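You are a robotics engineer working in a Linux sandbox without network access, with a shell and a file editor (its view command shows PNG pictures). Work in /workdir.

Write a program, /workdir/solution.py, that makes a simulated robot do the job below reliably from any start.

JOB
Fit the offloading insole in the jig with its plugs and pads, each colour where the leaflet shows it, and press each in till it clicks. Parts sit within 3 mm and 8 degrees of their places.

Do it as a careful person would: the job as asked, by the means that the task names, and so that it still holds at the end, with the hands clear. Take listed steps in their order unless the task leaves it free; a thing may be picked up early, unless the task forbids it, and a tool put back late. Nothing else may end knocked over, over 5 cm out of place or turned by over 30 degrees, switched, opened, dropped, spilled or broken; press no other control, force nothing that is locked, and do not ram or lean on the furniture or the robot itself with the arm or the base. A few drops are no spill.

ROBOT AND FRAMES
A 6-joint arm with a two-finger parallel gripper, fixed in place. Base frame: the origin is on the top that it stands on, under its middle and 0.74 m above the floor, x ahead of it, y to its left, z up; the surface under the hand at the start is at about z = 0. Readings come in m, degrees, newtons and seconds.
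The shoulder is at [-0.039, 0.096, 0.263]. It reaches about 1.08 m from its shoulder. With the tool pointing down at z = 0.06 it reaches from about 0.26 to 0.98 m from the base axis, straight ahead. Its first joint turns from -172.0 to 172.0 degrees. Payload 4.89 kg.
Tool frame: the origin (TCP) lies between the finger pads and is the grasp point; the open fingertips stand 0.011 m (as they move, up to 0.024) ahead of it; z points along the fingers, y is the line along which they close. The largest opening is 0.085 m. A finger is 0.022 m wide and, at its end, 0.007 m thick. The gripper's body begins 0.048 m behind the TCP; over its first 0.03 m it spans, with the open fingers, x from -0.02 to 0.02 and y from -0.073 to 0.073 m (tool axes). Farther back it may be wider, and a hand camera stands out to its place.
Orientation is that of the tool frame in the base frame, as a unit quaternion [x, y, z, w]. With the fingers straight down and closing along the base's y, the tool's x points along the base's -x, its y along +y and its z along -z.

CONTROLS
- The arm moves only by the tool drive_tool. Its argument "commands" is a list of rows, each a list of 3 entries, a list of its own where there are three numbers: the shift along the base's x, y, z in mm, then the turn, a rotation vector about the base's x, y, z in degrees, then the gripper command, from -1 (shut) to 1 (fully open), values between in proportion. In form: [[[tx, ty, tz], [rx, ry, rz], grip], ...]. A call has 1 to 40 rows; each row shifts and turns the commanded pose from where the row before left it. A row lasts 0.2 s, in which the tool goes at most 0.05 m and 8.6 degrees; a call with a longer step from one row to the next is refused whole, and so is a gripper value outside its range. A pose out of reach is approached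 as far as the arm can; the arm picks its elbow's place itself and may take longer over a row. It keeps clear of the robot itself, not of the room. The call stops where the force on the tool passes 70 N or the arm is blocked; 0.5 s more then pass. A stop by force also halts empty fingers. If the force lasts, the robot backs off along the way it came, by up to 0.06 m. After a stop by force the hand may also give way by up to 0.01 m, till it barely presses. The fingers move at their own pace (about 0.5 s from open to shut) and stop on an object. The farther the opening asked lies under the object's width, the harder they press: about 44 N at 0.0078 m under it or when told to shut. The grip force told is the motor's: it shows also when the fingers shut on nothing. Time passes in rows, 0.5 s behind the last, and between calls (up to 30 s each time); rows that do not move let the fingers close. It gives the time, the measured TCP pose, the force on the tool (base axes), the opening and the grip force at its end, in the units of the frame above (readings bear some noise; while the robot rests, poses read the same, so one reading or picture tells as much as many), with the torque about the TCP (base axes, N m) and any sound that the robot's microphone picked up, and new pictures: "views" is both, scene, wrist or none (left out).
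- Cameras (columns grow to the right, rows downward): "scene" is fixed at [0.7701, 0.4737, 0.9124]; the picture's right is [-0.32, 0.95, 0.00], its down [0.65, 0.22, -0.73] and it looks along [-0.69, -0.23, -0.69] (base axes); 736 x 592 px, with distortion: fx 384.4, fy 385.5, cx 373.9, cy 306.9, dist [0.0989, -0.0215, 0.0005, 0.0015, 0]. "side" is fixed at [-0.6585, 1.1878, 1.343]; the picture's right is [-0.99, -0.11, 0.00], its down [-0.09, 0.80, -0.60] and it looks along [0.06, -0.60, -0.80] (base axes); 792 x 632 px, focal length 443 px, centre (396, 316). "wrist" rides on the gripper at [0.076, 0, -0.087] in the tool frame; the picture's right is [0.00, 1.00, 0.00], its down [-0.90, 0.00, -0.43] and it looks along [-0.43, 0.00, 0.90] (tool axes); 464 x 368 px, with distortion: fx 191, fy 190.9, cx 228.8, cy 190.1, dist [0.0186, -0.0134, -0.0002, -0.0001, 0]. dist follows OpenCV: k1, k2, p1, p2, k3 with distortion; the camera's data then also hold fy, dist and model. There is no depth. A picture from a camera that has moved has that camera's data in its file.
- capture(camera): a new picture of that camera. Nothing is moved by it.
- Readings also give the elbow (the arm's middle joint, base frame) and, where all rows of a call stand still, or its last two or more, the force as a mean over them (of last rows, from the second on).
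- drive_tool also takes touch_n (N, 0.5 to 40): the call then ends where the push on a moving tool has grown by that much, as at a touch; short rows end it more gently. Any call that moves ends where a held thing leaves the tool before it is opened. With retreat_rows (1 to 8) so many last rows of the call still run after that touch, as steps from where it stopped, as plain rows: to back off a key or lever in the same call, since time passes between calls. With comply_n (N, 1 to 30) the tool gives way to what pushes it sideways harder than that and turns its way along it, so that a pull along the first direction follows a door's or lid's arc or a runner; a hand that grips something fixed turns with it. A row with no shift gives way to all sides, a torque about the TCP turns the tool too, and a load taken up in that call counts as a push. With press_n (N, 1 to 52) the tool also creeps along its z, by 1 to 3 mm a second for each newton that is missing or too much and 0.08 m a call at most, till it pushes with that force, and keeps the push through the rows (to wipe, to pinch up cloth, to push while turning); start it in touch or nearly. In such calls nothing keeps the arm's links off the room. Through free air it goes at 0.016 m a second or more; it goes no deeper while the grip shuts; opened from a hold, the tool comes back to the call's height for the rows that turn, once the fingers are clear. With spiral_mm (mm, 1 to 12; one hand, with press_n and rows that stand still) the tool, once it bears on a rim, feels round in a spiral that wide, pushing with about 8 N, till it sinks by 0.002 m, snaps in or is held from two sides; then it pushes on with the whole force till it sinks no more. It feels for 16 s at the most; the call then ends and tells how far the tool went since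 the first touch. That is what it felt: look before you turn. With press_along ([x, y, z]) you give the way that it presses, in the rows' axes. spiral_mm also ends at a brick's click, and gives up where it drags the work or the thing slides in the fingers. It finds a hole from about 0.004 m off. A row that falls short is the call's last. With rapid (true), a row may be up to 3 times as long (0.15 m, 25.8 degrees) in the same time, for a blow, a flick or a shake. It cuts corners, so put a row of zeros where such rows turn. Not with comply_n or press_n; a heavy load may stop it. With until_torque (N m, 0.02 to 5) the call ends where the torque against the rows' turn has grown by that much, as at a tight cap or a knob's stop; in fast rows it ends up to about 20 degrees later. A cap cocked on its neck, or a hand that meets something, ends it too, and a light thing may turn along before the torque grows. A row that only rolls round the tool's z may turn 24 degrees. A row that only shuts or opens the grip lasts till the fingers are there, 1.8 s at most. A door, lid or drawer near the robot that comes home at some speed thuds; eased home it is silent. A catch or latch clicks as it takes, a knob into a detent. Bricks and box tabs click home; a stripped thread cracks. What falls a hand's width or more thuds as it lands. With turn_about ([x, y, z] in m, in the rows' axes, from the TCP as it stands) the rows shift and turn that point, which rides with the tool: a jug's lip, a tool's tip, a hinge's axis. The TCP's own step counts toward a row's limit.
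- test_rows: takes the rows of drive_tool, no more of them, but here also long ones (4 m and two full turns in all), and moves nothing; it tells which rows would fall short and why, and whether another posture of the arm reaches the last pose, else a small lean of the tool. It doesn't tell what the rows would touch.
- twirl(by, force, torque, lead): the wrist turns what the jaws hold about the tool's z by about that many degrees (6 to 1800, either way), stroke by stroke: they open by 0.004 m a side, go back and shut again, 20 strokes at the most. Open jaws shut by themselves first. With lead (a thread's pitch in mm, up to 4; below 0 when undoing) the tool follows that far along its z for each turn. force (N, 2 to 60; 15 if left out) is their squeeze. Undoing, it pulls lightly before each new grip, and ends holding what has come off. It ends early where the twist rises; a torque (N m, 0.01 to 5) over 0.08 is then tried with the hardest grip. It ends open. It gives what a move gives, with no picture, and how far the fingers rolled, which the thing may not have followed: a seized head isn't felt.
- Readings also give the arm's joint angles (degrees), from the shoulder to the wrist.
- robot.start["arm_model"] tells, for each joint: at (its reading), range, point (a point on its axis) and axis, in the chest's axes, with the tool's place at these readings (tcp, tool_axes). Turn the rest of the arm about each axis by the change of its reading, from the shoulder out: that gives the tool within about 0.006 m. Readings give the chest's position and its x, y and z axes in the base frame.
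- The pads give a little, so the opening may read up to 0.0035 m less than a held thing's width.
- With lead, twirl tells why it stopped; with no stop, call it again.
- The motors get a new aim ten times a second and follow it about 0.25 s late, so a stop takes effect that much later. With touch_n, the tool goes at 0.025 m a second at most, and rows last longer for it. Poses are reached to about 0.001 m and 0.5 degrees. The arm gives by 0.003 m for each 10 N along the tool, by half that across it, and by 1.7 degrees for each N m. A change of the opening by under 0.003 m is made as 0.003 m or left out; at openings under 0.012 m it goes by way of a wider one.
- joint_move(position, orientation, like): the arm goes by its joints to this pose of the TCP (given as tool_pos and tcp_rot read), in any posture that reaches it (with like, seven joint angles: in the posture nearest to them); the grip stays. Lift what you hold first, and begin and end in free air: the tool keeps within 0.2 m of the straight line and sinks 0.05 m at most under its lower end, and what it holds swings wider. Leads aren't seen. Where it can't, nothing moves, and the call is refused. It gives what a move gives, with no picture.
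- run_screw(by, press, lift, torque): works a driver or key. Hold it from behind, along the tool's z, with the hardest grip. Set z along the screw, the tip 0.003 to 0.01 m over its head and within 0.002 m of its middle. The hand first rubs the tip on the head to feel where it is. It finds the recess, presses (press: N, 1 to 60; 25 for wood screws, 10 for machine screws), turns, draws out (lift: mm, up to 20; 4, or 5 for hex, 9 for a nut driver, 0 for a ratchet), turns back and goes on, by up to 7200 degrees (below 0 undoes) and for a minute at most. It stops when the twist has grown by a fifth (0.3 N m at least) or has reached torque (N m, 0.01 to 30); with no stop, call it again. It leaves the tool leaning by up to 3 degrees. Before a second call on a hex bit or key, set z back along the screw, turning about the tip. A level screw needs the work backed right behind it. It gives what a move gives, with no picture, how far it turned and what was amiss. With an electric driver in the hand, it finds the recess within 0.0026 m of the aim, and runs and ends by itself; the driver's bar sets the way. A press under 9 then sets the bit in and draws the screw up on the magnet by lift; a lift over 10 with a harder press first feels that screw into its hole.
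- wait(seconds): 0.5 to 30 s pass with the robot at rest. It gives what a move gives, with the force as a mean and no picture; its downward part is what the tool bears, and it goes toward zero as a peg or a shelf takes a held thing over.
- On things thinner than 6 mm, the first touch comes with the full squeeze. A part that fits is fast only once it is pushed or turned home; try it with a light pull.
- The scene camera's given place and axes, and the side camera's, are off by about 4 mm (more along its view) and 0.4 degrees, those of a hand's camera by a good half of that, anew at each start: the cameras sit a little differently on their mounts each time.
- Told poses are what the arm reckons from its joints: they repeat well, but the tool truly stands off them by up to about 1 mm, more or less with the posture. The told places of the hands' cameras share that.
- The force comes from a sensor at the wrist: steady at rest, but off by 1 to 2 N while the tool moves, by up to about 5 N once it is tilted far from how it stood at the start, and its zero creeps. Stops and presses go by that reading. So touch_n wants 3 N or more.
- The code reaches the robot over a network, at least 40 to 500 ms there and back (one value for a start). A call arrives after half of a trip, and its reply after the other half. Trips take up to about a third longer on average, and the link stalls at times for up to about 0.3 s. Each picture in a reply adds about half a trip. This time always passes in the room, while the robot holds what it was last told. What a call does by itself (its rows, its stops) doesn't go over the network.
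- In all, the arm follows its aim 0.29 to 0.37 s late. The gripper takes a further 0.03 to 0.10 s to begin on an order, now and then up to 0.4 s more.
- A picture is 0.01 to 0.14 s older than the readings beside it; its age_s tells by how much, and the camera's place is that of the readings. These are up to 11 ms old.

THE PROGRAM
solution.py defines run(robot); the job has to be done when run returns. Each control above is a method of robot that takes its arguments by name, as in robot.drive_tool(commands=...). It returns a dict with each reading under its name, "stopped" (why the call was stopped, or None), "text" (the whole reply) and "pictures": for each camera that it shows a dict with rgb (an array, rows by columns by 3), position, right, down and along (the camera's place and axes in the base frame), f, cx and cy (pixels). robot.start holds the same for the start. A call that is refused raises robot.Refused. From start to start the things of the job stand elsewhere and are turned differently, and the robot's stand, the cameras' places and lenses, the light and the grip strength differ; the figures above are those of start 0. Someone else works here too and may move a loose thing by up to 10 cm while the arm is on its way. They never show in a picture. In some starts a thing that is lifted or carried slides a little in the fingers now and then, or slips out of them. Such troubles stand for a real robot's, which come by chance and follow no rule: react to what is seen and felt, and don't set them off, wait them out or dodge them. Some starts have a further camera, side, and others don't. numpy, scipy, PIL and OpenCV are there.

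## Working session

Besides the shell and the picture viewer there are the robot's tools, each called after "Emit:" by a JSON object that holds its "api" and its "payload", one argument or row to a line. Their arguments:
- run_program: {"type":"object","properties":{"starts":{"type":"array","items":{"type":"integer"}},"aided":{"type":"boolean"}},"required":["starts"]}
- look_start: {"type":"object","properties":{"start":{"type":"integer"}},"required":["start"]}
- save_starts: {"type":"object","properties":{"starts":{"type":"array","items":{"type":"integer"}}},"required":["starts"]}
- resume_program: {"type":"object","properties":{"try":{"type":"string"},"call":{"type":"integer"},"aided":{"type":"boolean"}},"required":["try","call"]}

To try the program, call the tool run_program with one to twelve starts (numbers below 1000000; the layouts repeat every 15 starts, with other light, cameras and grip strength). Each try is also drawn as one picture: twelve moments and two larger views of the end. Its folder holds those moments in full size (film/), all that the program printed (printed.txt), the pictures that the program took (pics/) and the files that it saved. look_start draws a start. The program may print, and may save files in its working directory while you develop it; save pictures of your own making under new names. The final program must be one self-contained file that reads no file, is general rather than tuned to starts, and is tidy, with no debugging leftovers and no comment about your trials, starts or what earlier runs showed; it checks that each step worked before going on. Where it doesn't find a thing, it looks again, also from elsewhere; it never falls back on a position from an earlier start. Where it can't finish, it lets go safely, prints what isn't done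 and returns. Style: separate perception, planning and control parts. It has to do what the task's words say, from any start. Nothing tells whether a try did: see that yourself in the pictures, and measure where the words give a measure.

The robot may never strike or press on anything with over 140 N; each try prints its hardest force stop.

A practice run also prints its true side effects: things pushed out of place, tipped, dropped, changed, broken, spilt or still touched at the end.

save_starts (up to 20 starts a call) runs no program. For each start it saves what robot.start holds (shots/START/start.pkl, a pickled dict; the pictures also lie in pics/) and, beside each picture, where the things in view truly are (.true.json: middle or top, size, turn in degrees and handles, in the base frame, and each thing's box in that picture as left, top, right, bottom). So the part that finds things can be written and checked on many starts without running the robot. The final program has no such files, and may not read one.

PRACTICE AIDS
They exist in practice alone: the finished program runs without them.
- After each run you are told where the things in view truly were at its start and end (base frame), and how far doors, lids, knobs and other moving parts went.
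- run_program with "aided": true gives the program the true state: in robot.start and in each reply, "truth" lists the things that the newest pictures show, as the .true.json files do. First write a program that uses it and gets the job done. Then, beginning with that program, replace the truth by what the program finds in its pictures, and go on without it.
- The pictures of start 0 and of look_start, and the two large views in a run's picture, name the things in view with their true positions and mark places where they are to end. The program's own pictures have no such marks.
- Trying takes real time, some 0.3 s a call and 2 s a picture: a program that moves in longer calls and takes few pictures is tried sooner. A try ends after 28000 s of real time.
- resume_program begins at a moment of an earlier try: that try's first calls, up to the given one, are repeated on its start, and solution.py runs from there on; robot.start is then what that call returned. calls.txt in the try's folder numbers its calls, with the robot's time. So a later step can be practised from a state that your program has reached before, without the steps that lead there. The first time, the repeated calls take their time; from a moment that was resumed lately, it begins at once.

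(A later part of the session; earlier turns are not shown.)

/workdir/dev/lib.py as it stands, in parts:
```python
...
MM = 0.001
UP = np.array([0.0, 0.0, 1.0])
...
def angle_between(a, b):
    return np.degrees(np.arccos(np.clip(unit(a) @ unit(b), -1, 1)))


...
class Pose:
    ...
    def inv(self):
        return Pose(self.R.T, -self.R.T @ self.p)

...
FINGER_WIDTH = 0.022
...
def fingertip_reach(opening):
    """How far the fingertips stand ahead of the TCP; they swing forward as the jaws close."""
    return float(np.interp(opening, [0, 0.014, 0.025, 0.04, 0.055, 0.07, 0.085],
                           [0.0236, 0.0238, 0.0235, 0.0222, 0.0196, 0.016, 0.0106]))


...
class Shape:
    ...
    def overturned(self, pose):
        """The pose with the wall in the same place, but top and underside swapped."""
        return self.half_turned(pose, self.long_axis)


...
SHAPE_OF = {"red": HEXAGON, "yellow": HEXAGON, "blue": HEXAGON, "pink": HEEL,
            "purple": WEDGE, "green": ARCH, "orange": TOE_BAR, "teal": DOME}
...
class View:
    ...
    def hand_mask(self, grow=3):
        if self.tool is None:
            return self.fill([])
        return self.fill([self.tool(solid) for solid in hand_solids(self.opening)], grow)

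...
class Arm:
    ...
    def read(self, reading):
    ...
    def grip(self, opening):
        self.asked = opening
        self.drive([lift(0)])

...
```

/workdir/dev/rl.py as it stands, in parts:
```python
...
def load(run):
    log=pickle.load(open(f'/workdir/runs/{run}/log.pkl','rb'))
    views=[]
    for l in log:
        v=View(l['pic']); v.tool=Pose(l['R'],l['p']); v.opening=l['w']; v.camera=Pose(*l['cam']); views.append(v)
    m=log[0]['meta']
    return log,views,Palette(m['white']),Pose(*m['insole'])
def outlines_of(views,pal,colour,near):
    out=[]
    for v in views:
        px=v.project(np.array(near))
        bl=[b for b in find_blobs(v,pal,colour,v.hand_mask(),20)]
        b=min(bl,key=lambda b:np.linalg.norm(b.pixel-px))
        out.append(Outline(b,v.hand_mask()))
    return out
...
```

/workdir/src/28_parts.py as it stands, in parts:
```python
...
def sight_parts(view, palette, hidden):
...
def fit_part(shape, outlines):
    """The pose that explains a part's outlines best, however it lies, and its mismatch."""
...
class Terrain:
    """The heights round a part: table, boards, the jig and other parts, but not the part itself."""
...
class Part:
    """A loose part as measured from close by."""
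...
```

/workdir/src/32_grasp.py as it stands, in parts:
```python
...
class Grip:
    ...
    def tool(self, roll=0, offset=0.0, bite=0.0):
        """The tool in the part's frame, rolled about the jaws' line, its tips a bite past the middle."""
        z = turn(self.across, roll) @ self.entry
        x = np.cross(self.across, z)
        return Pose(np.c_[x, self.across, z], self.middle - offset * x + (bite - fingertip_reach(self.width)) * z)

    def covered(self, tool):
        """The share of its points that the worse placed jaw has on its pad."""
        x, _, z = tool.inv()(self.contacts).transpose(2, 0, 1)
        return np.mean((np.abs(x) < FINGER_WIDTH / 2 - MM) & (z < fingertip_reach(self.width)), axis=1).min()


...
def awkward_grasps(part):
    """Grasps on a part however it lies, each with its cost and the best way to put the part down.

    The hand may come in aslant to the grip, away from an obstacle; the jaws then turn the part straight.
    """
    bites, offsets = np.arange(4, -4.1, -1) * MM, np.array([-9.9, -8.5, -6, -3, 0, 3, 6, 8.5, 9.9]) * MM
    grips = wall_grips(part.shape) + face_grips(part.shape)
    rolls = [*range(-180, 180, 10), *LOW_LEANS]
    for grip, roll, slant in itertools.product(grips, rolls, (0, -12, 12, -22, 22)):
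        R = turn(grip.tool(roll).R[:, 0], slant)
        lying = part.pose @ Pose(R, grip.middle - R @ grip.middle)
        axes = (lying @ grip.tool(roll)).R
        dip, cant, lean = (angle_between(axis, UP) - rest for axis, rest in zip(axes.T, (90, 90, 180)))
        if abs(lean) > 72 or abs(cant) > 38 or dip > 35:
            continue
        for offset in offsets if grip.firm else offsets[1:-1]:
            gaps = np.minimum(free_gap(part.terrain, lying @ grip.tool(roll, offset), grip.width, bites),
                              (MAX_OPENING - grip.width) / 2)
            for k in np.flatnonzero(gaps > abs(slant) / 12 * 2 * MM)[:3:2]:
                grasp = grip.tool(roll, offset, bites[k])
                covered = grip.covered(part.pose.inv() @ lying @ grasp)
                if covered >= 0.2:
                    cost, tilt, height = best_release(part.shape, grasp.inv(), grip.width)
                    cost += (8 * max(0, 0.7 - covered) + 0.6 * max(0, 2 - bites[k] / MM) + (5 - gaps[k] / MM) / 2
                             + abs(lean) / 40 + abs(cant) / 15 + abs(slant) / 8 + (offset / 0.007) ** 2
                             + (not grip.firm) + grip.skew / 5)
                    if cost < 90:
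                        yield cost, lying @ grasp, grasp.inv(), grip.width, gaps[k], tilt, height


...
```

```bash
cd /workdir && cat dev/synth.py; cat dev/debug.py; cat dev/build.sh; cat src/10_kit.py
```

```text
"""synthetic layouts: is there a plan for a part moved by 6-10 cm?"""
import sys,time,importlib; sys.path.insert(0,'/workdir/dev')
from mock import *
LAY={ # insole, leaflet middle, boards
0:((.221,.23,-90),(.537,.215,-90),[(.26,-.092,-90),(.263,.574,-93)]),
1:((.221,.23,-90),(.528,.228,-86),[(.26,-.092,-90),(.256,.565,-93)]),
2:((.221,.43,-90),(.525,.464,-89),[(.26,.108,-90),(.259,.763,-87)]),
3:((.329,-.48,90),(.012,-.444,89),[(.309,-.154,96),(.294,-.795,90)]),
4:((.48,-.221,180),(.452,-.542,179),[(.158,-.26,180),(.812,-.27,-175)]),
5:((.107,.572,-135),(.333,.364,-140),[(-.131,.307,-136),(.362,.772,-135)]),
6:((.48,-.221,180),(.481,-.52,177),[(.158,-.26,180),(.802,-.26,180)]),
7:((.43,-.221,180),(.41,-.521,-177),[(.115,-.258,180),(.752,-.26,180)]),
8:((.425,.112,-135),(.633,-.123,-136),[(.224,-.138,-135),(.687,.322,-144)]),
9:((.48,-.221,180),(.507,-.533,178),[(.158,-.26,180),(.802,-.26,180)])}
ORDER='pink green purple teal orange red yellow blue blue yellow red'.split()
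PARTS={
0:[(.375,.432),(.398,.647),(.304,-.144),(.383,-.205),(.245,.624),(.263,-.038),(.289,.59),(.326,-.199),(.189,.498),(.185,-.052),(.192,.633)],
1:[(.328,.611),(.399,.572),(.307,-.144),(.36,.048),(.221,.613),(.384,-.013),(.319,.689),(.348,-.236),(.183,.489),(.185,-.052),(.127,.637)],
2:[(.307,.865),(.303,.783),(.328,.101),(.401,-.017),(.234,.879),(.388,.077),(.352,.89),(.305,-.036),(.193,.679),(.185,.148),(.081,.711)],
3:[(.244,-.813),(.145,-.908),(.26,-.223),(.255,-.055),(.325,-.847),(.145,-.292),(.206,-.685),(.174,-.139),(.364,-.715),(.388,-.186),(.404,-.857)],
4:[(.871,-.283),(.835,-.409),(.184,-.39),(.284,-.346),(.934,-.169),(.063,-.263),(.946,-.372),(.143,-.265),(.726,-.208),(.198,-.185),(.873,-.232)],
6:[(.679,-.347),(.767,-.432),(.138,-.385),(.116,-.325),(.921,-.207),(.878,-.095),(.932,-.261),(.722,-.19),(.722,-.19),(.198,-.185),(.878,-.095)],
7:[(.869,-.403),(.789,-.404),(.16,-.369),(.071,-.35),(.822,-.217),(-.015,-.313),(.621,-.368),(.145,-.265),(.672,-.19),(.155,-.183),(.879,-.227)],
9:[(.942,-.308),(.653,-.376),(.197,-.319),(.047,-.386),(.916,-.152),(.148,-.375),(.881,-.349),(.012,-.276),(.722,-.19),(.198,-.185),(.901,-.232)]}
BOARD=np.array([[-.134,-.135],[.134,-.135],[.134,.135],[-.134,.135]])
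START=pickle.load(open('/workdir/shots/0/start.pkl','rb'))
class World:
    def __init__(s,L):
        i,l,b=LAY[L]; s.room=Room(Kinematics(START)); s.room.insole=s.insole=level([*i[:2],INSOLE_TOP],i[2])
        s.room.leaflet=level([*l[:2],0],l[2])@Pose(p=[0,-.0984,0]); s.room.leaflet_play=3*MM
        s.boards=[level([*x[:2],0],x[2])(at_height(BOARD,0)) for x in b]
        class A: room=s.room
        s.scout=Scout(A)
        places=[(x,.14,0) for x in(-.1,-.05,0,.05,.1)]+[(sd*x,y,BOARD_TOP) for sd in(-1,1) for x in(.25,.31,.37) for y in(-.04,.01,.06,.11)]
        s.scout.spots=[p for p in (s.insole([x,y,z-INSOLE_TOP]) for x,y,z in places) if s.room.wall_distance((p*[1,1,0]+.08*UP)[None])[0]>.05]
        s.tool=Pose(hand_down(i[2]+90),s.insole.p+.15*UP)
        s.flipped=s.room.clearance(s.tool,Stance(False))<.005
        if s.flipped and s.room.clearance(s.tool,Stance(True))<.005: s.tool=s.room.flip_places(s.tool)[0]; s.flipped=False
    def board_depth(s,p): return max(cv2.pointPolygonTest(np.float32(b[:,:2]),(float(p[0]),float(p[1])),True) for b in s.boards)
    def part(s,colour,xy,yaw):
        sh=SHAPE_OF[colour]; on=s.board_depth(xy)>0; pose=level([*xy,BOARD_TOP*on],yaw); pts=pose(sh.points)
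        if not on and max(map(s.board_depth,pts))>0: return None
        if np.linalg.norm(pts[:,:2],axis=1).min()<.108: return None
        q=s.insole.inv()(pts)
        if ((np.abs(q[:,0])<.163)&(q[:,1]>-.07)&(q[:,1]<.078)).any(): return None
        q=s.room.leaflet.inv()(pts)
        if ((np.abs(q[:,0])<.21)&(q[:,1]>0)&(q[:,1]<.2)).any(): return None
        t=Terrain.__new__(Terrain); t.low=pose.p[:2]-t.REACH; h=np.zeros((180,180),np.float32)
        for b in s.boards: paint(h,b,t.low,t.CELL,BOARD_TOP)
        paint(h,s.insole(at_height(JIG,0)),t.low,t.CELL,JIG_TOP); paint(h,s.insole(at_height(INSOLE_EDGE*[1.06,1.15],0)),t.low,t.CELL,INSOLE_TOP)
        t.heights=cv2.dilate(h,cv2.getStructuringElement(cv2.MORPH_ELLIPSE,(5,5)))
        return Part(colour,sh,pose,t,True)
    def socket(s,part): return [k for k in SOCKETS if k.shape is part.shape][-1]
    def plan(s,part):
        k=s.socket(part)
        p=plan_fitting(part,k,s.room,s.tool,s.flipped,[])
        if p: return 'fit',p
        p=plan_moving(part,s.room,s.scout.spots_for([part.position],k),s.tool,s.flipped,[])
        if p: return 'move',p
        p=plan_pushing(part,s.room,s.tool,s.flipped,[])
        return ('push',p) if p else ('NONE',None)
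def samples(L,n):
    w=World(L); rng=np.random.default_rng(L)
    for c,xy in zip(ORDER,PARTS[L]):
        k=0
        for _ in range(200):
            a=rng.uniform(0,2*np.pi); p=np.array(xy)+rng.uniform(.06,.1)*np.array([np.cos(a),np.sin(a)]); yaw=rng.uniform(0,360)
            part=w.part(c,p,yaw)
            if part is None or (w.board_depth(p)>0)!=(w.board_depth(xy)>0): continue
            yield w,part; k+=1
            if k==n: break
if __name__=='__main__':
    for L in eval(sys.argv[1]):
        for w,part in samples(L,int(sys.argv[2])):
            t=time.time(); kind,p=w.plan(part)
            print(L,kind,part.colour,'%.4f %.4f %.1f'%(*part.pose.p[:2],part.pose.yaw),'edge %.0f plate %.0f'%(w.board_depth(part.pose.p)/MM,box_distance(part.pose.p[:2],[-.125,-.217],[.152,.127])/MM),'t %.1f'%(time.time()-t),flush=True)


# ---- development tracing -----------------------------------------------------------
import pickle as _pickle, time as _time, traceback as _tb, sys as _sys
np.set_printoptions(precision=2, suppress=True, linewidth=200)
_LOG = []; _A = []
def _say(*a): print(f"[{_A[0].reading['time']:6.1f} #{len(_LOG):3d}]", *a)
def _wrap(owner, name, after):
    f = owner[name] if isinstance(owner, dict) else getattr(owner, name)
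    def g(*a, **k):
        r = f(*a, **k); after(r, *a, **k); return r
    if isinstance(owner, dict): owner[name] = g
    else: setattr(owner, name, g)
G = globals()
_init = Arm.__init__
def _i(self, robot): _A.append(self); _init(self, robot)
Arm.__init__ = _i
_look = Arm.look
def _l(self):
    r = self.robot.capture(camera="wrist"); pic = r["pictures"]["wrist"]; v = self.hand_view(pic)
    _LOG.append(dict(tag=_sys._getframe(2 if _sys._getframe(1).f_code.co_name == 'view' else 1).f_code.co_name, pic=pic, p=v.tool.p, R=v.tool.R, w=v.opening, cam=(v.camera.R, v.camera.p), q=self.reading['joint angles'], truth=r.get('truth')))
    return v
Arm.look = _l
_META = {}
def _cal(r, *a): _say('calibrate', (_A[0].mount @ r[0]).step_from(_A[0].mount), r[1].p / MM, round(r[1].yaw, 2)); _META['insole'] = (r[1].R, r[1].p)
_wrap(G, 'calibrate', _cal)
_wrap(G, 'insole_colour', lambda r, *a: (_say('white', r), _META.update(white=r)))
_wrap(G, 'search_insole', lambda r, *a: _say('search', round(r[0], 2), r[1].p, round(r[1].yaw)))
_wrap(G, 'locate_leaflet', lambda r, *a: _say('leaflet', r and (r.p / MM, round(r.yaw, 1))))
_wrap(G, 'read_colours', lambda r, *a: _say('colours', r and list(r.values())[:6]))
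_wrap(Scout, 'survey_boards', lambda r, s: _say('sightings', ' '.join(f"{x.colour}({x.position[0]:.3f},{x.position[1]:.3f})d{x.doubt:.1f}" for x in s.sightings), 'spots', len(s.spots), 'heaps', len(s.room.heaps)))
_wrap(G, 'fit_part', lambda r, sh, o: _say('fit', o[0].blob.colour, r[0](sh.centre) / MM, 'yaw %.1f tilt %.1f misfit %.2f low %.1f' % (r[0].yaw, r[0].tilt, r[1], r[0](sh.points)[:, 2].min() / MM)))
_wrap(G, 'right_way_up', lambda r, sh, p, o: _say('  way up %.2f at %.3f' % (r, np.linalg.norm(o.view.camera.p - p(sh.centre)))))
def _d(t): return f"{t.p/MM} lean {angle_between(t.R[:,2],-UP):.0f} dip {np.degrees(np.arcsin(-t.R[2,0])):.0f} head {Pose(t.R@FINGERS_DOWN).yaw:.0f}"
_wrap(G, 'plan_fitting', lambda r, *a: r or _say('  no direct plan'))
_wrap(G, 'plan_moving', lambda r, part, *a: _say('  move', r and f"{_d(r.pick)} -> {_d(r.drop)} w {r.width/MM:.1f} open {r.stance.opening/MM:.1f} flipped {r.stance.flipped} hold {r.hold(part.shape.centre)/MM} result tilt {(r.drop@r.hold).tilt:.0f}"))
_wrap(G, 'fit_held', lambda r, v, sh, h, *a: (_say('  held', r and r.step_from(h)), _LOG[-1].update(hold=(h.R, h.p))))
_wrap(G, 'fit_insole', lambda r, v, g, *a, **k: _sys._getframe(2).f_code.co_name in ('aim', 'relocate_insole') and _say('  insole', r[0].pose.step_from(_A[0].room.insole), 'share %.2f' % r[1]))
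def _aim(r, s, *a): _META['mouth'] = r; None
_wrap(Fitter, 'aim', _aim)
_wrap(Arm, 'drive', lambda r, s, *a, **k: _sys._getframe(2).f_code.co_name == 'enter' and _say('  entry', len(a[0]), s.tool.step_from(_META['mouth'])[[0,1,2,5]], s.reading['force'], s.reading['ft_torque']))
_wrap(Room, 'explore', lambda r, s, a, b, c: _say('  explore', r and len(r), a, b))
_wrap(Arm, 'accepts', lambda r, s, p: r or _say('  refused', _d(p[-1])))
_wrap(Arm, 'feel', lambda r, s, *a, **k: r and _say('  feel in', _sys._getframe(2).f_code.co_name, 'short %.1f' % (r / MM), s.reading['force']))
_wrap(Arm, 'grip', lambda r, s, w: _sys._getframe(2).f_code.co_name == 'take' and _say('  grip asked %.1f reads %.1f force %.0f' % (w / MM, s.opening / MM, s.reading['finger_force'])))
def _rd(r, s, reading):
    h = [l for l in reading['text'].splitlines() if l.startswith('heard')]
    st = s.halted
    if h: _say('  ', h, reading['force'], 'z %.1f' % (reading['tool_pos'][2] / MM))
    if st and 'as much as was asked' not in st and 'sank and' not in st: _say('  STOP', st[:150], reading['tool_pos'], reading['joint angles'])
_wrap(Arm, 'read', _rd)
_wrap(Scout, 'lacking', lambda r, *a: _say('lacking', [s.name for s in r]))
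_sp = Arm.set_posture
def _s(self, f):
    if f != self.flipped: _say('flip to', f)
    _sp(self, f)
Arm.set_posture = _s
_run = run
def run(robot):
    t = _time.process_time()
    try: _run(robot)
    except Exception: print(_tb.format_exc())
    _say('end; cpu %.0f' % (_time.process_time() - t))
    _META.pop('mouth', None)
    for l in _LOG: l['meta'] = _META
    _pickle.dump(_LOG, open('log.pkl', 'wb'))
#!/bin/bash
# build.sh [final]
cd /workdir
cat src/*.py > dev/lib.py
if [ "$1" = final ]; then cp dev/lib.py solution.py; else cat dev/lib.py dev/debug.py $2 > solution.py; fi
python -m py_compile solution.py


# ======================================================================================
# Geometry: the hand and the kit
# ======================================================================================

MAX_OPENING, REST_OPENING = 0.085, 0.026
FINGER_WIDTH = 0.022
FINGER_THICKNESS = 0.007


def fingertip_reach(opening):
    """How far the fingertips stand ahead of the TCP; they swing forward as the jaws close."""
    return float(np.interp(opening, [0, 0.014, 0.025, 0.04, 0.055, 0.07, 0.085],
                           [0.0236, 0.0238, 0.0235, 0.0222, 0.0196, 0.016, 0.0106]))


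def hand_solids(opening):
    """Convex pieces (tool frame) that cover what the hand camera sees of the hand."""
    tip, half = fingertip_reach(opening), opening / 2
    solids = [np.array(list(itertools.product((-0.02, 0.03), (-0.09, 0.09), (-0.075, -0.05))))]
    for side in (-1, 1):
        for width, section in ((0.011, [(0, 0), (0.007, 0), (0, 0.04), (0.014, 0.04), (0.014, 0.012)]),
                               (0.015, [(0.002, 0.03), (0.018, 0.028), (0.045, 0.06), (0, 0.085), (0.055, 0.085)])):
            solids.append(np.array([[x, side * (half + y), tip - z] for x in (-width, width) for y, z in section]))
    return solids


def rounded_outline(circles, corners, grow=0.0):
    """Anticlockwise convex outline round regular polygons, each given as (x, y, radius) in mm."""
    a = np.arange(corners) * 2 * np.pi / corners
    points = np.vstack([np.c_[x + (r + grow) * np.cos(a), y + (r + grow) * np.sin(a)] for x, y, r in circles])
    return points[ConvexHull(points).vertices] * MM


def at_height(outline, z):
    return np.c_[outline, np.full(len(outline), z)]


class Shape:
    """A convex part: a lead-in chamfer, an upright wall, and on top a narrow bevel or a crown.

    Its frame lies in the middle of its underside and has the insole's axes when it is fitted.
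    """

    LEAD_IN, WALL_TOP, BEVEL = 1 * MM, 10 * MM, 0.5 * MM
    WAIST = (LEAD_IN + WALL_TOP) / 2

    def __init__(self, circles, corners, crown=0, symmetry=1):
        self.middle = rounded_outline(circles, corners).mean(axis=0)

        def ring(grow):
            return rounded_outline(circles, corners, grow / MM / np.cos(np.pi / corners)) - self.middle

        self.outline, self.pocket = ring(0), ring(0.4 * MM)
        layers = [(ring(-self.LEAD_IN), 0), (self.outline, self.LEAD_IN), (self.outline, self.WALL_TOP)]
        if crown:
            layers += [(self.outline * np.cos(a), self.WALL_TOP + crown * MM * np.sin(a))
                       for a in np.radians([24, 46, 68, 86])]
        else:
            layers += [(ring(-self.BEVEL), self.WALL_TOP + self.BEVEL)]
        self.points = np.vstack([at_height(*layer) for layer in layers])
        self.flat_top = not crown
        self.height = self.points[:, 2].max()
        self.centre = np.array([0, 0, self.WAIST])
        self.radius = np.linalg.norm(self.outline, axis=1).max()
        moments = cv2.moments(np.float32(self.outline / MM))
        self.area = moments["m00"] * MM * MM
        self.centroid = np.array([moments["m10"], moments["m01"], 0]) / moments["m00"] * MM
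        self.symmetry = symmetry
        self.long_axis = unit([*np.subtract(circles[-1], circles[0])[:2], 0]) if crown else np.array([1.0, 0, 0])

    def equivalents(self):
        """The turns about its axis after which the part looks the same."""
        return [Pose(turn("z", 360 * k / self.symmetry)) for k in range(self.symmetry)]

    def half_turned(self, pose, axis):
        R, pivot = pose.R @ turn(axis, 180), self.centre + self.centroid
        return Pose(R, pose(pivot) - R @ pivot)

    def overturned(self, pose):
        """The pose with the wall in the same place, but top and underside swapped."""
        return self.half_turned(pose, self.long_axis)


HEXAGON = Shape([(0, 0, 8.08)], 6, symmetry=6)
HEEL = Shape([(-108, 0, 18)], 24, symmetry=12)
ARCH = Shape([(-54, 12, 7), (-16, 14, 12)], 12, crown=7)
WEDGE = Shape([(-62, -20, 9.5), (-6, -27, 6.5)], 12, crown=3)
DOME = Shape([(12, -3, 7), (29, 0, 14)], 12, crown=5)
TOE_BAR = Shape([(98, 2, 7.5), (84, -22, 6)], 12, crown=3)

SHAPE_OF = {"red": HEXAGON, "yellow": HEXAGON, "blue": HEXAGON, "pink": HEEL,
            "purple": WEDGE, "green": ARCH, "orange": TOE_BAR, "teal": DOME}

# Colours as log(red / green), log(blue / green) and brightness, all relative to the insole's.
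TINTS = {"red": (0.78, -0.01, 0.9), "yellow": (0.09, -0.75, 1.0), "blue": (-0.39, 0.43, 0.85),
         "pink": (0.34, 0.17, 1.0), "purple": (0.2, 0.51, 0.95), "green": (-0.51, -0.43, 0.8),
         "orange": (0.4, -0.62, 1.05), "teal": (-0.74, 0.09, 0.85),
         "wood": (0.13, -0.23, 0.97), "insole": (0.0, 0.0, 1.0), "table": (-0.05, 0.07, 1.0),
         "jig": (-0.1, 0.2, 0.65)}


@dataclass(eq=False)
class Socket:
    """A pocket of the insole. The insole's frame lies on its top, with x towards the toes."""
    name: str
    shape: Shape
    place: np.ndarray

    @property
    def rim(self):
        return self.shape.pocket + self.place

    def mouth(self, insole):
        return insole @ Pose(p=[*self.place, 0])

    def middle(self, insole):
        return self.mouth(insole)(self.shape.centroid)


SOCKETS = [Socket(name, HEXAGON, np.array(place) * MM) for name, place in (
    ("big toe", (116, 26)), ("first ball", (63, 36)), ("second ball", (66, 18)),
    ("third ball", (64, 0)), ("fourth ball", (58, -17.5)), ("fifth ball", (50, -35)))]
SOCKETS += [Socket(name, shape, shape.middle) for name, shape in (
    ("heel", HEEL), ("side wedge", WEDGE), ("arch", ARCH), ("toe bar", TOE_BAR), ("forefoot dome", DOME))]

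INSOLE_EDGE = MM * np.array([
    (141.73, 21.49), (137.79, 30.37), (132.73, 36.73), (124.83, 42.64), (116.75, 45.74),
    (108.03, 47.00), (84.54, 49.14), (65.00, 51.03), (52.74, 51.77), (43.49, 50.57), (31.45, 48.24),
    (4.25, 41.75), (-19.28, 36.42), (-33.52, 34.49), (-43.00, 34.05), (-56.24, 34.24), (-81.98, 35.60),
    (-107.50, 36.83), (-115.26, 35.53), (-124.08, 32.14), (-132.02, 26.02), (-137.04, 19.77),
    (-141.60, 9.84), (-142.81, -1.25), (-141.55, -9.27), (-138.12, -18.06), (-132.44, -25.69),
    (-124.37, -31.96), (-115.05, -35.72), (-99.99, -37.42), (-60.02, -40.55), (-26.03, -43.28),
    (-2.00, -45.98), (29.99, -49.37), (55.50, -51.97), (68.50, -49.75), (74.85, -47.15),
    (80.95, -44.42), (110.65, -27.00), (128.62, -16.19), (133.00, -12.50), (139.20, -3.72),
    (142.00, 3.75), (142.97, 13.25)])
JIG = np.array([[-0.163, -0.07], [0.163, -0.07], [0.163, 0.078], [-0.163, 0.078]])
BOARD_TOP, JIG_TOP, INSOLE_TOP = 0.008, 0.011, 0.023
POCKET_DEPTH = 0.009

# The leaflet's frame lies on the table under the middle of its lower edge, with y to its back.
LEAFLET_WIDTH, LEAFLET_DEPTH, LEAFLET_HEIGHT = 0.42, 0.2, 0.265
SHEET = Pose(turn("x", 60))
PLAN_ORIGIN, PLAN_SCALE = np.array([0.136, 0.0517, 0]), 0.427
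STEP_ORDER = ("red", "yellow", "blue", "pink", "purple", "green", "orange", "teal")
```

```bash
cd /workdir && python3 - <<'E'
p='src/32_grasp.py'; s=open(p).read()
s=s.replace('''    def covered(self, tool):
        """The share of its points that the worse placed jaw has on its pad."""
        x, _, z = tool.inv()(self.contacts).transpose(2, 0, 1)
        return np.mean((np.abs(x) < FINGER_WIDTH / 2 - MM) & (z < fingertip_reach(self.width)), axis=1).min()
''','''    def covered(self, tool, depth=0.0):
        """The share of its points that the worse placed jaw has on its pad, at least a depth behind its tip."""
        x, _, z = tool.inv()(self.contacts).transpose(2, 0, 1)
        return np.mean((np.abs(x) < FINGER_WIDTH / 2 - MM) & (z < fingertip_reach(self.width) - depth), axis=1).min()
''')
s=s.replace('''                covered = grip.covered(part.pose.inv() @ lying @ grasp)
                if covered >= 0.2:
''','''                covered, deep = (grip.covered(part.pose.inv() @ lying @ grasp, depth) for depth in (0, 2 * MM))
                if covered >= 0.2:
''')
s=s.replace('''                             + (not grip.firm) + grip.skew / 5)''','''                             + (not grip.firm) + grip.skew / 5 + 6 * (deep < 0.2))''')
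open(p,'w').write(s)
E
dev/build.sh final; grep -n "class Terrain" -A32 src/28_parts.py; cat > dev/t45.py <<'E'
from rl import *
def opts(run,idx,colour,near):
    log,views,pal,insole=load(run)
    o=outlines_of([views[i] for i in idx],pal,colour,near); sh=SHAPE_OF[colour]
    pose,mis=fit_part(sh,o); print(run,pose(sh.centre),pose.yaw,pose.tilt,mis)
    v=views[idx[0]]; ss=sight_parts(v,pal,v.hand_mask()); target=min((s for s in ss if s.colour==colour),key=lambda s:np.linalg.norm(s.position-near))
    T=Terrain(target,[s for s in ss if s is not target],pal,insole,pose.p)
    for P in (pose,sh.overturned(pose)):
        part=Part(colour,sh,P,T,False)
        g=sorted(awkward_grasps(part),key=lambda e:e[0])
        for cost,pick,hold,width,gap,tilt,h in g[:12:2]:
            print('  cost %.1f lean %.0f dir %.0f w %.1f gap %.1f'%(cost,angle_between(pick.R[:,2],-UP),np.degrees(np.arctan2(pick.R[1,2],pick.R[0,2])),width/MM,gap/MM),np.round(hold(sh.centre)/MM,1),tilt)
        print()
opts('046_start130',range(51,55),'yellow',[.409,.493,.007])
opts('043_start134',range(10,14),'red',[.422,-.1505,.005])
E
cd dev && python3 t45.py
```

```text
177:class Terrain:
178-    """The heights round a part: table, boards, the jig and other parts, but not the part itself."""
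179-
180-    REACH, CELL, CLUTTER = 0.09, 1 * MM, 0.04
181-
182-    def __init__(self, target, others, palette, insole, centre):
183-        view = target.blob.view
184-        self.low = centre[:2] - self.REACH
185-        grid = raster(self.low, centre[:2] + self.REACH, self.CELL, BOARD_TOP)
186-        labels, known = view.look_up(grid, palette.label(view))
187-        bare = labels == palette.index("table")
188-        known &= bare | (labels == palette.index("wood"))
189-        known &= view.look_up(grid, view.fill([view.on_plane(target.blob.hull, LYING_HEIGHT)], 2))[0] == 0
190-        known = ndimage.binary_erosion(known & bare) | ndimage.binary_erosion(known & ~bare)
191-        nearest = ndimage.distance_transform_edt(~known, return_distances=False, return_indices=True)
192-        heights = np.float32(np.where(bare[tuple(nearest)], 0, BOARD_TOP))
193-        paint(heights, insole(at_height(JIG, 0)), self.low, self.CELL, JIG_TOP)
194-        paint(heights, insole(at_height(INSOLE_EDGE * [1.06, 1.15], 0)), self.low, self.CELL, INSOLE_TOP)
195-        for blob in (other.blob for other in others if other.blob):
196-            paint(heights, blob.view.on_plane(blob.hull, LYING_HEIGHT), self.low, self.CELL, self.CLUTTER)
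197-        self.heights = cv2.dilate(heights, cv2.getStructuringElement(cv2.MORPH_ELLIPSE, (5, 5)))
198-
199-    def under(self, points):
200-        cells = np.clip(np.round((points[..., :2] - self.low) / self.CELL).astype(int), 0, min(self.heights.shape) - 1)
201-        return self.heights[cells[..., 1], cells[..., 0]]
202-
203-
204-@dataclass
205-class Part:
206-    """A loose part as measured from close by."""
207-    colour: str
208-    shape: Shape
209-    pose: Pose
046_start130 [0.41 0.49 0.01] -76.93551835286765 89.97852988696432 0.7432548513467513
  cost 5.1 lean 70 dir -165 w 16.2 gap 5.0 [-6.  -0.  20.7] 10
  cost 6.0 lean 70 dir -165 w 16.2 gap 5.0 [-8.5  0.  19.7] 5
  cost 6.3 lean 10 dir -156 w 16.2 gap 5.0 [-8.5  0.  21.7] -60
  cost 6.4 lean 2 dir -75 w 16.2 gap 5.0 [-6.   0.  19.7] -60
  cost 6.4 lean 70 dir -165 w 16.2 gap 5.0 [-8.5  0.  21.7] 10
  cost 6.6 lean 60 dir -164 w 16.2 gap 5.0 [-6.  -0.  22.7] 15

  cost 8.6 lean 50 dir 13 w 16.2 gap 5.0 [-8.5 -0.  21.7] 15
  cost 10.8 lean 40 dir 13 w 16.2 gap 2.5 [-8.5 -0.  19.7] 20
  cost 12.1 lean 51 dir 29 w 16.2 gap 2.5 [-8.5 -0.  19.7] 10
  cost 14.0 lean 2 dir -75 w 16.2 gap 5.0 [ 6.  -0.  21.7] -5
  cost 14.0 lean 2 dir -75 w 16.2 gap 5.0 [-6.  -0.  21.7] 5
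  cost 14.2 lean 10 dir 6 w 16.2 gap 5.0 [ 6.  -0.  21.7] 5

043_start134 [ 0.42 -0.15  0.01] -153.66985896137484 0.0 0.9984558285878615
  cost 2.0 lean 0 dir 0 w 14.0 gap 5.0 [-9.9  0.  19.8] 0
  cost 2.0 lean 0 dir 0 w 14.0 gap 5.0 [ 9.9 -0.  19.8] 0
  cost 3.3 lean 10 dir -34 w 14.0 gap 5.0 [-9.9  0.  21.8] -10
  cost 3.8 lean 50 dir 146 w 14.0 gap 5.0 [-6.  -0.  22.8] -50
  cost 4.6 lean 10 dir -34 w 14.0 gap 2.5 [ 9.9 -0.  19.8] 10
  cost 4.6 lean 20 dir -34 w 14.0 gap 5.0 [ 9.9  0.  21.8] 20

  cost 19.3 lean 50 dir 146 w 14.0 gap 5.0 [-6.   0.  22.8] 25
  cost 22.1 lean 70 dir 134 w 14.0 gap 5.0 [-9.9  0.  20.8] 15
  cost 22.5 lean 70 dir 129 w 16.2 gap 2.5 [-8.5 -0.  20.7] 10
  cost 23.4 lean 61 dir 133 w 14.0 gap 5.0 [-9.9  0.  21.8] 20
  cost 24.3 lean 0 dir -26 w 14.0 gap 5.0 [-9.9 -0.  19.8] -50
  cost 25.0 lean 30 dir 146 w 14.0 gap 5.0 [ 6.  -0.  24.8] -50
```

```bash
cd /workdir && dev/build.sh final && awk 'length>120' solution.py; python3 -c "import solution" && rm -rf src_047 && cp -r src src_047 && md5sum solution.py && wc -l solution.py
```

```text
c1936db7c2f1bd664129fd1019b65025  solution.py
2207 solution.py
```

Emit:
{"api": "run_program", "payload": {
  "starts": [136,137,138,139,140,141]
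}}

```text
start 136: the program ran to its end; ended at 1141 s after 703 calls; force stops 0; side effects: none; picture: runs/047_start136/film.png
truly, at the start (base frame, m): heel plug middle [0.327, 0.611, 0.013], turned -18.0 degrees; arch pad middle [0.399, 0.572, 0.015], turned -21.0 degrees; side wedge middle [0.307, -0.144, 0.014], turned 4.0 degrees; forefoot dome middle [0.36, 0.048, 0.014], turned -102.0 degrees; toe bar middle [0.221, 0.613, 0.014], turned 42.0 degrees; soft plug middle [0.384, -0.013, 0.013], turned 131.0 degrees; medium plug middle [0.319, 0.689, 0.013], turned 120.0 degrees; firm plug middle [0.348, -0.236, 0.007], turned -160.0 degrees; firm plug middle [0.183, 0.489, 0.013], turned -78.0 degrees; medium plug middle [0.185, -0.052, 0.013], turned -110.0 degrees; soft plug middle [0.126, 0.637, 0.013], turned -112.0 degrees; insole leaflet middle [0.528, 0.228, 0.133], turned -86.0 degrees; offloading insole middle [0.221, 0.23, 0.017], turned -90.0 degrees; insole jig middle [0.225, 0.23, 0.01], turned -90.0 degrees
truly, at the end (base frame, m): heel plug middle [0.222, 0.338, 0.019], turned -22.0 degrees; arch pad middle [0.235, 0.263, 0.023], turned -90.0 degrees; side wedge middle [0.199, 0.266, 0.021], turned -90.0 degrees; forefoot dome middle [0.221, 0.206, 0.022], turned -91.0 degrees; toe bar middle [0.211, 0.139, 0.021], turned -90.0 degrees; soft plug middle [0.246, 0.114, 0.019], turned 149.0 degrees; medium plug middle [0.186, 0.18, 0.019], turned 89.0 degrees; firm plug middle [0.203, 0.172, 0.019], turned 89.0 degrees; firm plug middle [0.221, 0.166, 0.019], turned -90.0 degrees; medium plug middle [0.239, 0.164, 0.019], turned -92.0 degrees; soft plug middle [0.257, 0.167, 0.019], turned -150.0 degrees;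 offloading insole middle [0.221, 0.23, 0.017], turned -90.0 degrees; insole jig middle [0.225, 0.23, 0.01], turned -90.0 degrees; insole leaflet middle [0.528, 0.228, 0.133], turned -86.0 degrees; insole right board middle [0.26, -0.092, 0.004], turned -90.0 degrees; insole left board middle [0.256, 0.566, 0.004], turned -93.0 degrees
big toe: the red part clicked in
first ball: the part has shifted in the fingers; trying again
first ball: the red part clicked in
second ball: the yellow part wasn't gripped; trying again
second ball: the yellow part clicked in
fifth ball: the yellow part clicked in
third ball: the blue part clicked in
fourth ball: the blue part clicked in
heel: the pink part clicked in
side wedge: the part has shifted in the fingers; trying again
side wedge: the purple part clicked in
arch: the green part clicked in
toe bar: the orange part clicked in
forefoot dome: the teal part clicked in
All parts are fitted.

start 137: the program ran to its end; ended at 888 s after 509 calls; force stops 0; side effects: none; picture: runs/047_start137/film.png
truly, at the start (base frame, m): heel plug middle [0.307, 0.865, 0.013], turned -63.0 degrees; arch pad middle [0.303, 0.783, 0.016], turned 147.0 degrees; side wedge middle [0.328, 0.101, 0.014], turned 25.0 degrees; forefoot dome middle [0.401, -0.017, 0.012], turned -117.0 degrees; toe bar middle [0.234, 0.879, 0.014], turned -32.0 degrees; soft plug middle [0.388, 0.077, 0.013], turned -131.0 degrees; medium plug middle [0.352, 0.89, 0.013], turned -28.0 degrees; firm plug middle [0.193, 0.679, 0.013], turned -72.0 degrees; medium plug middle [0.185, 0.148, 0.013], turned -110.0 degrees; insole leaflet middle [0.525, 0.464, 0.133], turned -89.0 degrees; offloading insole middle [0.221, 0.43, 0.017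], turned -90.0 degrees; insole jig middle [0.225, 0.43, 0.01], turned -90.0 degrees; insole left board middle [0.259, 0.763, 0.004], turned -87.0 degrees; insole right board middle [0.26, 0.108, 0.004], turned -90.0 degrees
truly, at the end (base frame, m): heel plug middle [0.222, 0.538, 0.019], turned -41.0 degrees; arch pad middle [0.236, 0.463, 0.023], turned -91.0 degrees; side wedge middle [0.2, 0.466, 0.021], turned -90.0 degrees; forefoot dome middle [0.222, 0.406, 0.022], turned -90.0 degrees; toe bar middle [0.212, 0.339, 0.021], turned -90.0 degrees; soft plug middle [0.247, 0.314, 0.019], turned -150.0 degrees; medium plug middle [0.187, 0.38, 0.019], turned -30.0 degrees; firm plug middle [0.204, 0.372, 0.019], turned 89.0 degrees; firm plug middle [0.222, 0.366, 0.019], turned -90.0 degrees; medium plug middle [0.24, 0.364, 0.019], turned -90.0 degrees; soft plug middle [0.258, 0.367, 0.019], turned 150.0 degrees; offloading insole middle [0.222, 0.43, 0.017], turned -90.0 degrees; insole jig middle [0.225, 0.43, 0.01], turned -90.0 degrees; insole leaflet middle [0.525, 0.464, 0.133], turned -89.0 degrees; insole right board middle [0.26, 0.108, 0.004], turned -90.0 degrees; insole left board middle [0.259, 0.763, 0.004], turned -87.0 degrees
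big toe: the red part clicked in
first ball: the red part clicked in
second ball: the yellow part clicked in
fifth ball: the yellow part clicked in
third ball: the blue part clicked in
fourth ball: the blue part clicked in
heel: the pink part clicked in
side wedge: the purple part clicked in
arch: the green part clicked in
toe bar: the orange part clicked in
forefoot dome: the teal part clicked in
All parts are fitted.

start 138: the program ran to its end; ended at 890 s after 573 calls; force stops 0; side effects: none; picture: runs/047_start138/film.png
truly, at the start (base frame, m): heel plug middle [0.244, -0.813, 0.013], turned -5.0 degrees; arch pad middle [0.145, -0.908, 0.012], turned -76.0 degrees; side wedge middle [0.26, -0.223, 0.014], turned 35.0 degrees; forefoot dome middle [0.255, -0.055, 0.015], turned 89.0 degrees; toe bar middle [0.325, -0.847, 0.014], turned -76.0 degrees; soft plug middle [0.145, -0.292, 0.005], turned 136.0 degrees; medium plug middle [0.206, -0.685, 0.013], turned 138.0 degrees; firm plug middle [0.174, -0.139, 0.013], turned -128.0 degrees; firm plug middle [0.364, -0.715, 0.013], turned 105.0 degrees; medium plug middle [0.388, -0.186, 0.013], turned 76.0 degrees; insole leaflet middle [0.012, -0.444, 0.133], turned 89.0 degrees; offloading insole middle [0.329, -0.48, 0.017], turned 90.0 degrees; insole jig middle [0.325, -0.48, 0.01], turned 90.0 degrees; insole left board middle [0.294, -0.795, 0.004], turned 90.0 degrees; blue shorts middle [-0.012, -0.897, 0.032], its own corners (two of the hem, then the upper outer ends) [[-0.052, -0.856, 0.001], [-0.024, -0.983, 0.002], [0.025, -0.948, 0.002], [0.035, -0.812, 0.001]], the middle of its top edge [0.096, -0.901, 0.004], 23% lying open
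truly, at the end (base frame, m): heel plug middle [0.328, -0.588, 0.019], turned -11.0 degrees; arch pad middle [0.315, -0.513, 0.023], turned 90.0 degrees; side wedge middle [0.351, -0.516, 0.021], turned 89.0 degrees; forefoot dome middle [0.329, -0.456, 0.022], turned 90.0 degrees; toe bar middle [0.339, -0.389, 0.021], turned 89.0 degrees; soft plug middle [0.304, -0.364, 0.019], turned 149.0 degrees; medium plug middle [0.311, -0.414, 0.019], turned 151.0 degrees; firm plug middle [0.347, -0.423, 0.019], turned -90.0 degrees; firm plug middle [0.329, -0.416, 0.019], turned 149.0 degrees; medium plug middle [0.364, -0.431, 0.019], turned 93.0 degrees; soft plug middle [0.293, -0.417, 0.019], turned -151.0 degrees; offloading insole middle [0.329, -0.48, 0.017], turned 90.0 degrees; insole jig middle [0.325, -0.48, 0.01], turned 90.0 degrees; insole leaflet middle [0.012, -0.444, 0.133], turned 89.0 degrees; insole left board middle [0.294, -0.795, 0.004], turned 90.0 degrees; insole right board middle [0.309, -0.154, 0.004], turned 96.0 degrees
big toe: the part has shifted in the fingers; trying again
big toe: the red part clicked in
first ball: the red part clicked in
second ball: the yellow part clicked in
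fifth ball: the yellow part clicked in
third ball: the blue part clicked in
fourth ball: the blue part clicked in
heel: the pink part clicked in
side wedge: the purple part clicked in
arch: the green part clicked in
toe bar: the orange part clicked in
forefoot dome: the teal part clicked in
All parts are fitted.

start 139: the program ran to its end; ended at 1007 s after 530 calls; force stops 0; side effects: none; picture: runs/047_start139/film.png
truly, at the start (base frame, m): heel plug middle [0.871, -0.283, 0.013], turned 150.0 degrees; arch pad middle [0.835, -0.409, 0.015], turned -19.0 degrees; side wedge middle [0.184, -0.39, 0.014], turned 119.0 degrees; forefoot dome middle [0.284, -0.346, 0.015], turned -6.0 degrees; toe bar middle [0.934, -0.169, 0.014], turned -28.0 degrees; soft plug middle [0.063, -0.263, 0.013], turned 180.0 degrees; medium plug middle [0.946, -0.372, 0.013], turned -18.0 degrees; firm plug middle [0.143, -0.265, 0.013], turned 49.0 degrees; firm plug middle [0.726, -0.208, 0.013], turned -160.0 degrees; medium plug middle [0.198, -0.185, 0.013], turned 160.0 degrees; soft plug middle [0.873, -0.232, 0.013], turned 113.0 degrees; insole leaflet middle [0.452, -0.542, 0.133], turned 179.0 degrees; offloading insole middle [0.48, -0.221, 0.017], turned -180.0 degrees; insole jig middle [0.48, -0.225, 0.01], turned -180.0 degrees; insole right board middle [0.158, -0.26, 0.004], turned -180.0 degrees
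truly, at the end (base frame, m): heel plug middle [0.588, -0.221, 0.019], turned 136.0 degrees; arch pad middle [0.513, -0.235, 0.023], turned -180.0 degrees; side wedge middle [0.516, -0.199, 0.021], turned -180.0 degrees; forefoot dome middle [0.456, -0.221, 0.022], turned 180.0 degrees; toe bar middle [0.389, -0.212, 0.021], turned 180.0 degrees; soft plug middle [0.364, -0.247, 0.019], turned 179.0 degrees; medium plug middle [0.431, -0.186, 0.019], turned 0.0 degrees; firm plug middle [0.416, -0.221, 0.019], turned 119.0 degrees; firm plug middle [0.423, -0.204, 0.019], turned 178.0 degrees; medium plug middle [0.414, -0.239, 0.019], turned 179.0 degrees; soft plug middle [0.417, -0.257, 0.019], turned 119.0 degrees; offloading insole middle [0.48, -0.221, 0.017], turned 180.0 degrees; insole jig middle [0.48, -0.225, 0.01], turned -180.0 degrees; insole leaflet middle [0.452, -0.542, 0.133], turned 179.0 degrees; insole right board middle [0.158, -0.26, 0.004], turned -180.0 degrees; insole left board middle [0.812, -0.27, 0.004], turned -175.0 degrees
big toe: the red part clicked in
first ball: the red part clicked in
second ball: the yellow part clicked in
fifth ball: the yellow part clicked in
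third ball: the blue part clicked in
fourth ball: the blue part clicked in
heel: the pink part clicked in
side wedge: the purple part clicked in
arch: the green part clicked in
toe bar: the orange part clicked in
forefoot dome: the teal part clicked in
All parts are fitted.

start 140: the program ran to its end; ended at 935 s after 622 calls; force stops 0; side effects: none; picture: runs/047_start140/film.png
truly, at the start (base frame, m): heel plug middle [0.446, 0.728, 0.013], turned 145.0 degrees; arch pad middle [0.388, 0.65, 0.016], turned -12.0 degrees; side wedge middle [-0.002, 0.303, 0.014], turned 88.0 degrees; forefoot dome middle [-0.167, 0.183, 0.015], turned 49.0 degrees; toe bar middle [0.303, 0.89, 0.014], turned -31.0 degrees; soft plug middle [-0.094, 0.326, 0.013], turned 176.0 degrees; medium plug middle [0.471, 0.871, 0.007], turned 143.0 degrees; firm plug middle [-0.098, 0.204, 0.013], turned 144.0 degrees; firm plug middle [0.256, 0.765, 0.013], turned -120.0 degrees; medium plug middle [-0.154, 0.389, 0.013], turned -156.0 degrees; soft plug middle [0.352, 0.822, 0.013], turned 38.0 degrees; offloading insole middle [0.107, 0.572, 0.017], turned -135.0 degrees; insole jig middle [0.11, 0.569, 0.01], turned -135.0 degrees; insole right board middle [-0.131, 0.307, 0.004], turned -136.0 degrees
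truly, at the end (base frame, m): heel plug middle [0.183, 0.649, 0.019], turned 138.0 degrees; arch pad middle [0.14, 0.586, 0.023], turned -135.0 degrees; side wedge middle [0.116, 0.613, 0.021], turned -135.0 degrees; forefoot dome middle [0.09, 0.556, 0.022], turned -134.0 degrees; toe bar middle [0.035, 0.514, 0.021], turned -134.0 degrees; soft plug middle [0.043, 0.472, 0.019], turned 165.0 degrees; medium plug middle [0.047, 0.562, 0.019], turned -136.0 degrees; firm plug middle [0.053, 0.544, 0.019], turned 105.0 degrees; firm plug middle [0.062, 0.527, 0.019], turned -135.0 degrees; medium plug middle [0.073, 0.513, 0.019], turned -134.0 degrees; soft plug middle [0.088, 0.503, 0.019], turned 45.0 degrees; offloading insole middle [0.107, 0.573, 0.017], turned -135.0 degrees; insole jig middle [0.11, 0.569, 0.01], turned -135.0 degrees; insole leaflet middle [0.333, 0.364, 0.133], turned -140.0 degrees; insole left board middle [0.362, 0.772, 0.004], turned -135.0 degrees; insole right board middle [-0.131, 0.307, 0.004], turned -136.0 degrees
big toe: the red part clicked in
first ball: the red part wasn't gripped; trying again
first ball: the red part isn't where it was; trying again
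first ball: the red part clicked in
second ball: the yellow part clicked in
fifth ball: the yellow part clicked in
third ball: the blue part clicked in
fourth ball: the blue part clicked in
heel: the pink part clicked in
side wedge: the purple part clicked in
arch: the green part clicked in
toe bar: the orange part clicked in
forefoot dome: the teal part clicked in
All parts are fitted.

start 141: the program ran to its end; ended at 1136 s after 604 calls; force stops 0; side effects: none; picture: runs/047_start141/film.png
truly, at the start (base frame, m): heel plug middle [0.679, -0.347, 0.013], turned 83.0 degrees; arch pad middle [0.768, -0.432, 0.008], turned -174.0 degrees; side wedge middle [0.138, -0.385, 0.014], turned 19.0 degrees; forefoot dome middle [0.116, -0.325, 0.015], turned -22.0 degrees; toe bar middle [0.921, -0.207, 0.014], turned 86.0 degrees; soft plug middle [0.164, -0.28, 0.013], turned -67.0 degrees; medium plug middle [0.933, -0.261, 0.013], turned 126.0 degrees; firm plug middle [0.029, -0.261, 0.013], turned 72.0 degrees; firm plug middle [0.722, -0.19, 0.013], turned -165.0 degrees; medium plug middle [0.198, -0.185, 0.013], turned 160.0 degrees; soft plug middle [0.878, -0.094, 0.005], turned -16.0 degrees; offloading insole middle [0.48, -0.221, 0.017], turned -180.0 degrees; insole jig middle [0.48, -0.225, 0.01], turned -180.0 degrees; insole leaflet middle [0.481, -0.52, 0.133], turned 177.0 degrees; insole left board middle [0.802, -0.26, 0.004], turned -180.0 degrees; insole right board middle [0.158, -0.26, 0.004], turned -180.0 degrees
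truly, at the end (base frame, m): heel plug middle [0.588, -0.221, 0.019], turned 87.0 degrees; arch pad middle [0.513, -0.235, 0.023], turned -180.0 degrees; side wedge middle [0.516, -0.199, 0.021], turned -180.0 degrees; forefoot dome middle [0.456, -0.221, 0.022], turned 180.0 degrees; toe bar middle [0.389, -0.212, 0.021], turned 180.0 degrees; soft plug middle [0.364, -0.247, 0.019], turned 0.0 degrees; medium plug middle [0.43, -0.186, 0.019], turned 120.0 degrees; firm plug middle [0.422, -0.203, 0.019], turned 60.0 degrees; firm plug middle [0.416, -0.221, 0.019], turned -180.0 degrees; medium plug middle [0.414, -0.239, 0.019], turned 179.0 degrees; soft plug middle [0.417, -0.257, 0.019], turned -60.0 degrees; offloading insole middle [0.48, -0.221, 0.017], turned 180.0 degrees; insole jig middle [0.48, -0.225, 0.01], turned -180.0 degrees; insole leaflet middle [0.481, -0.52, 0.133], turned 177.0 degrees; insole right board middle [0.158, -0.26, 0.004], turned -180.0 degrees; insole left board middle [0.802, -0.26, 0.004], turned -180.0 degrees
big toe: the red part clicked in
first ball: the red part clicked in
second ball: the yellow part clicked in
fifth ball: the yellow part clicked in
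third ball: the blue part clicked in
fourth ball: the blue part clicked in
heel: the pink part clicked in
side wedge: the purple part clicked in
arch: the green part clicked in
toe bar: the orange part slipped; trying again
toe bar: the orange part clicked in
forefoot dome: the teal part clicked in
All parts are fitted.
```

```bash
cd /workdir; ls runs/047_start141 runs/047_start141/film | head -30
```

```text
runs/047_start141:
calls.txt
film
film.png
pics
printed.txt
solution.py

runs/047_start141/film:
00_0s.png
01_39s.png
02_80s.png
03_121s.png
04_184s.png
05_261s.png
06_373s.png
07_517s.png
08_710s.png
09_829s.png
10_972s.png
11_1136s.png
```

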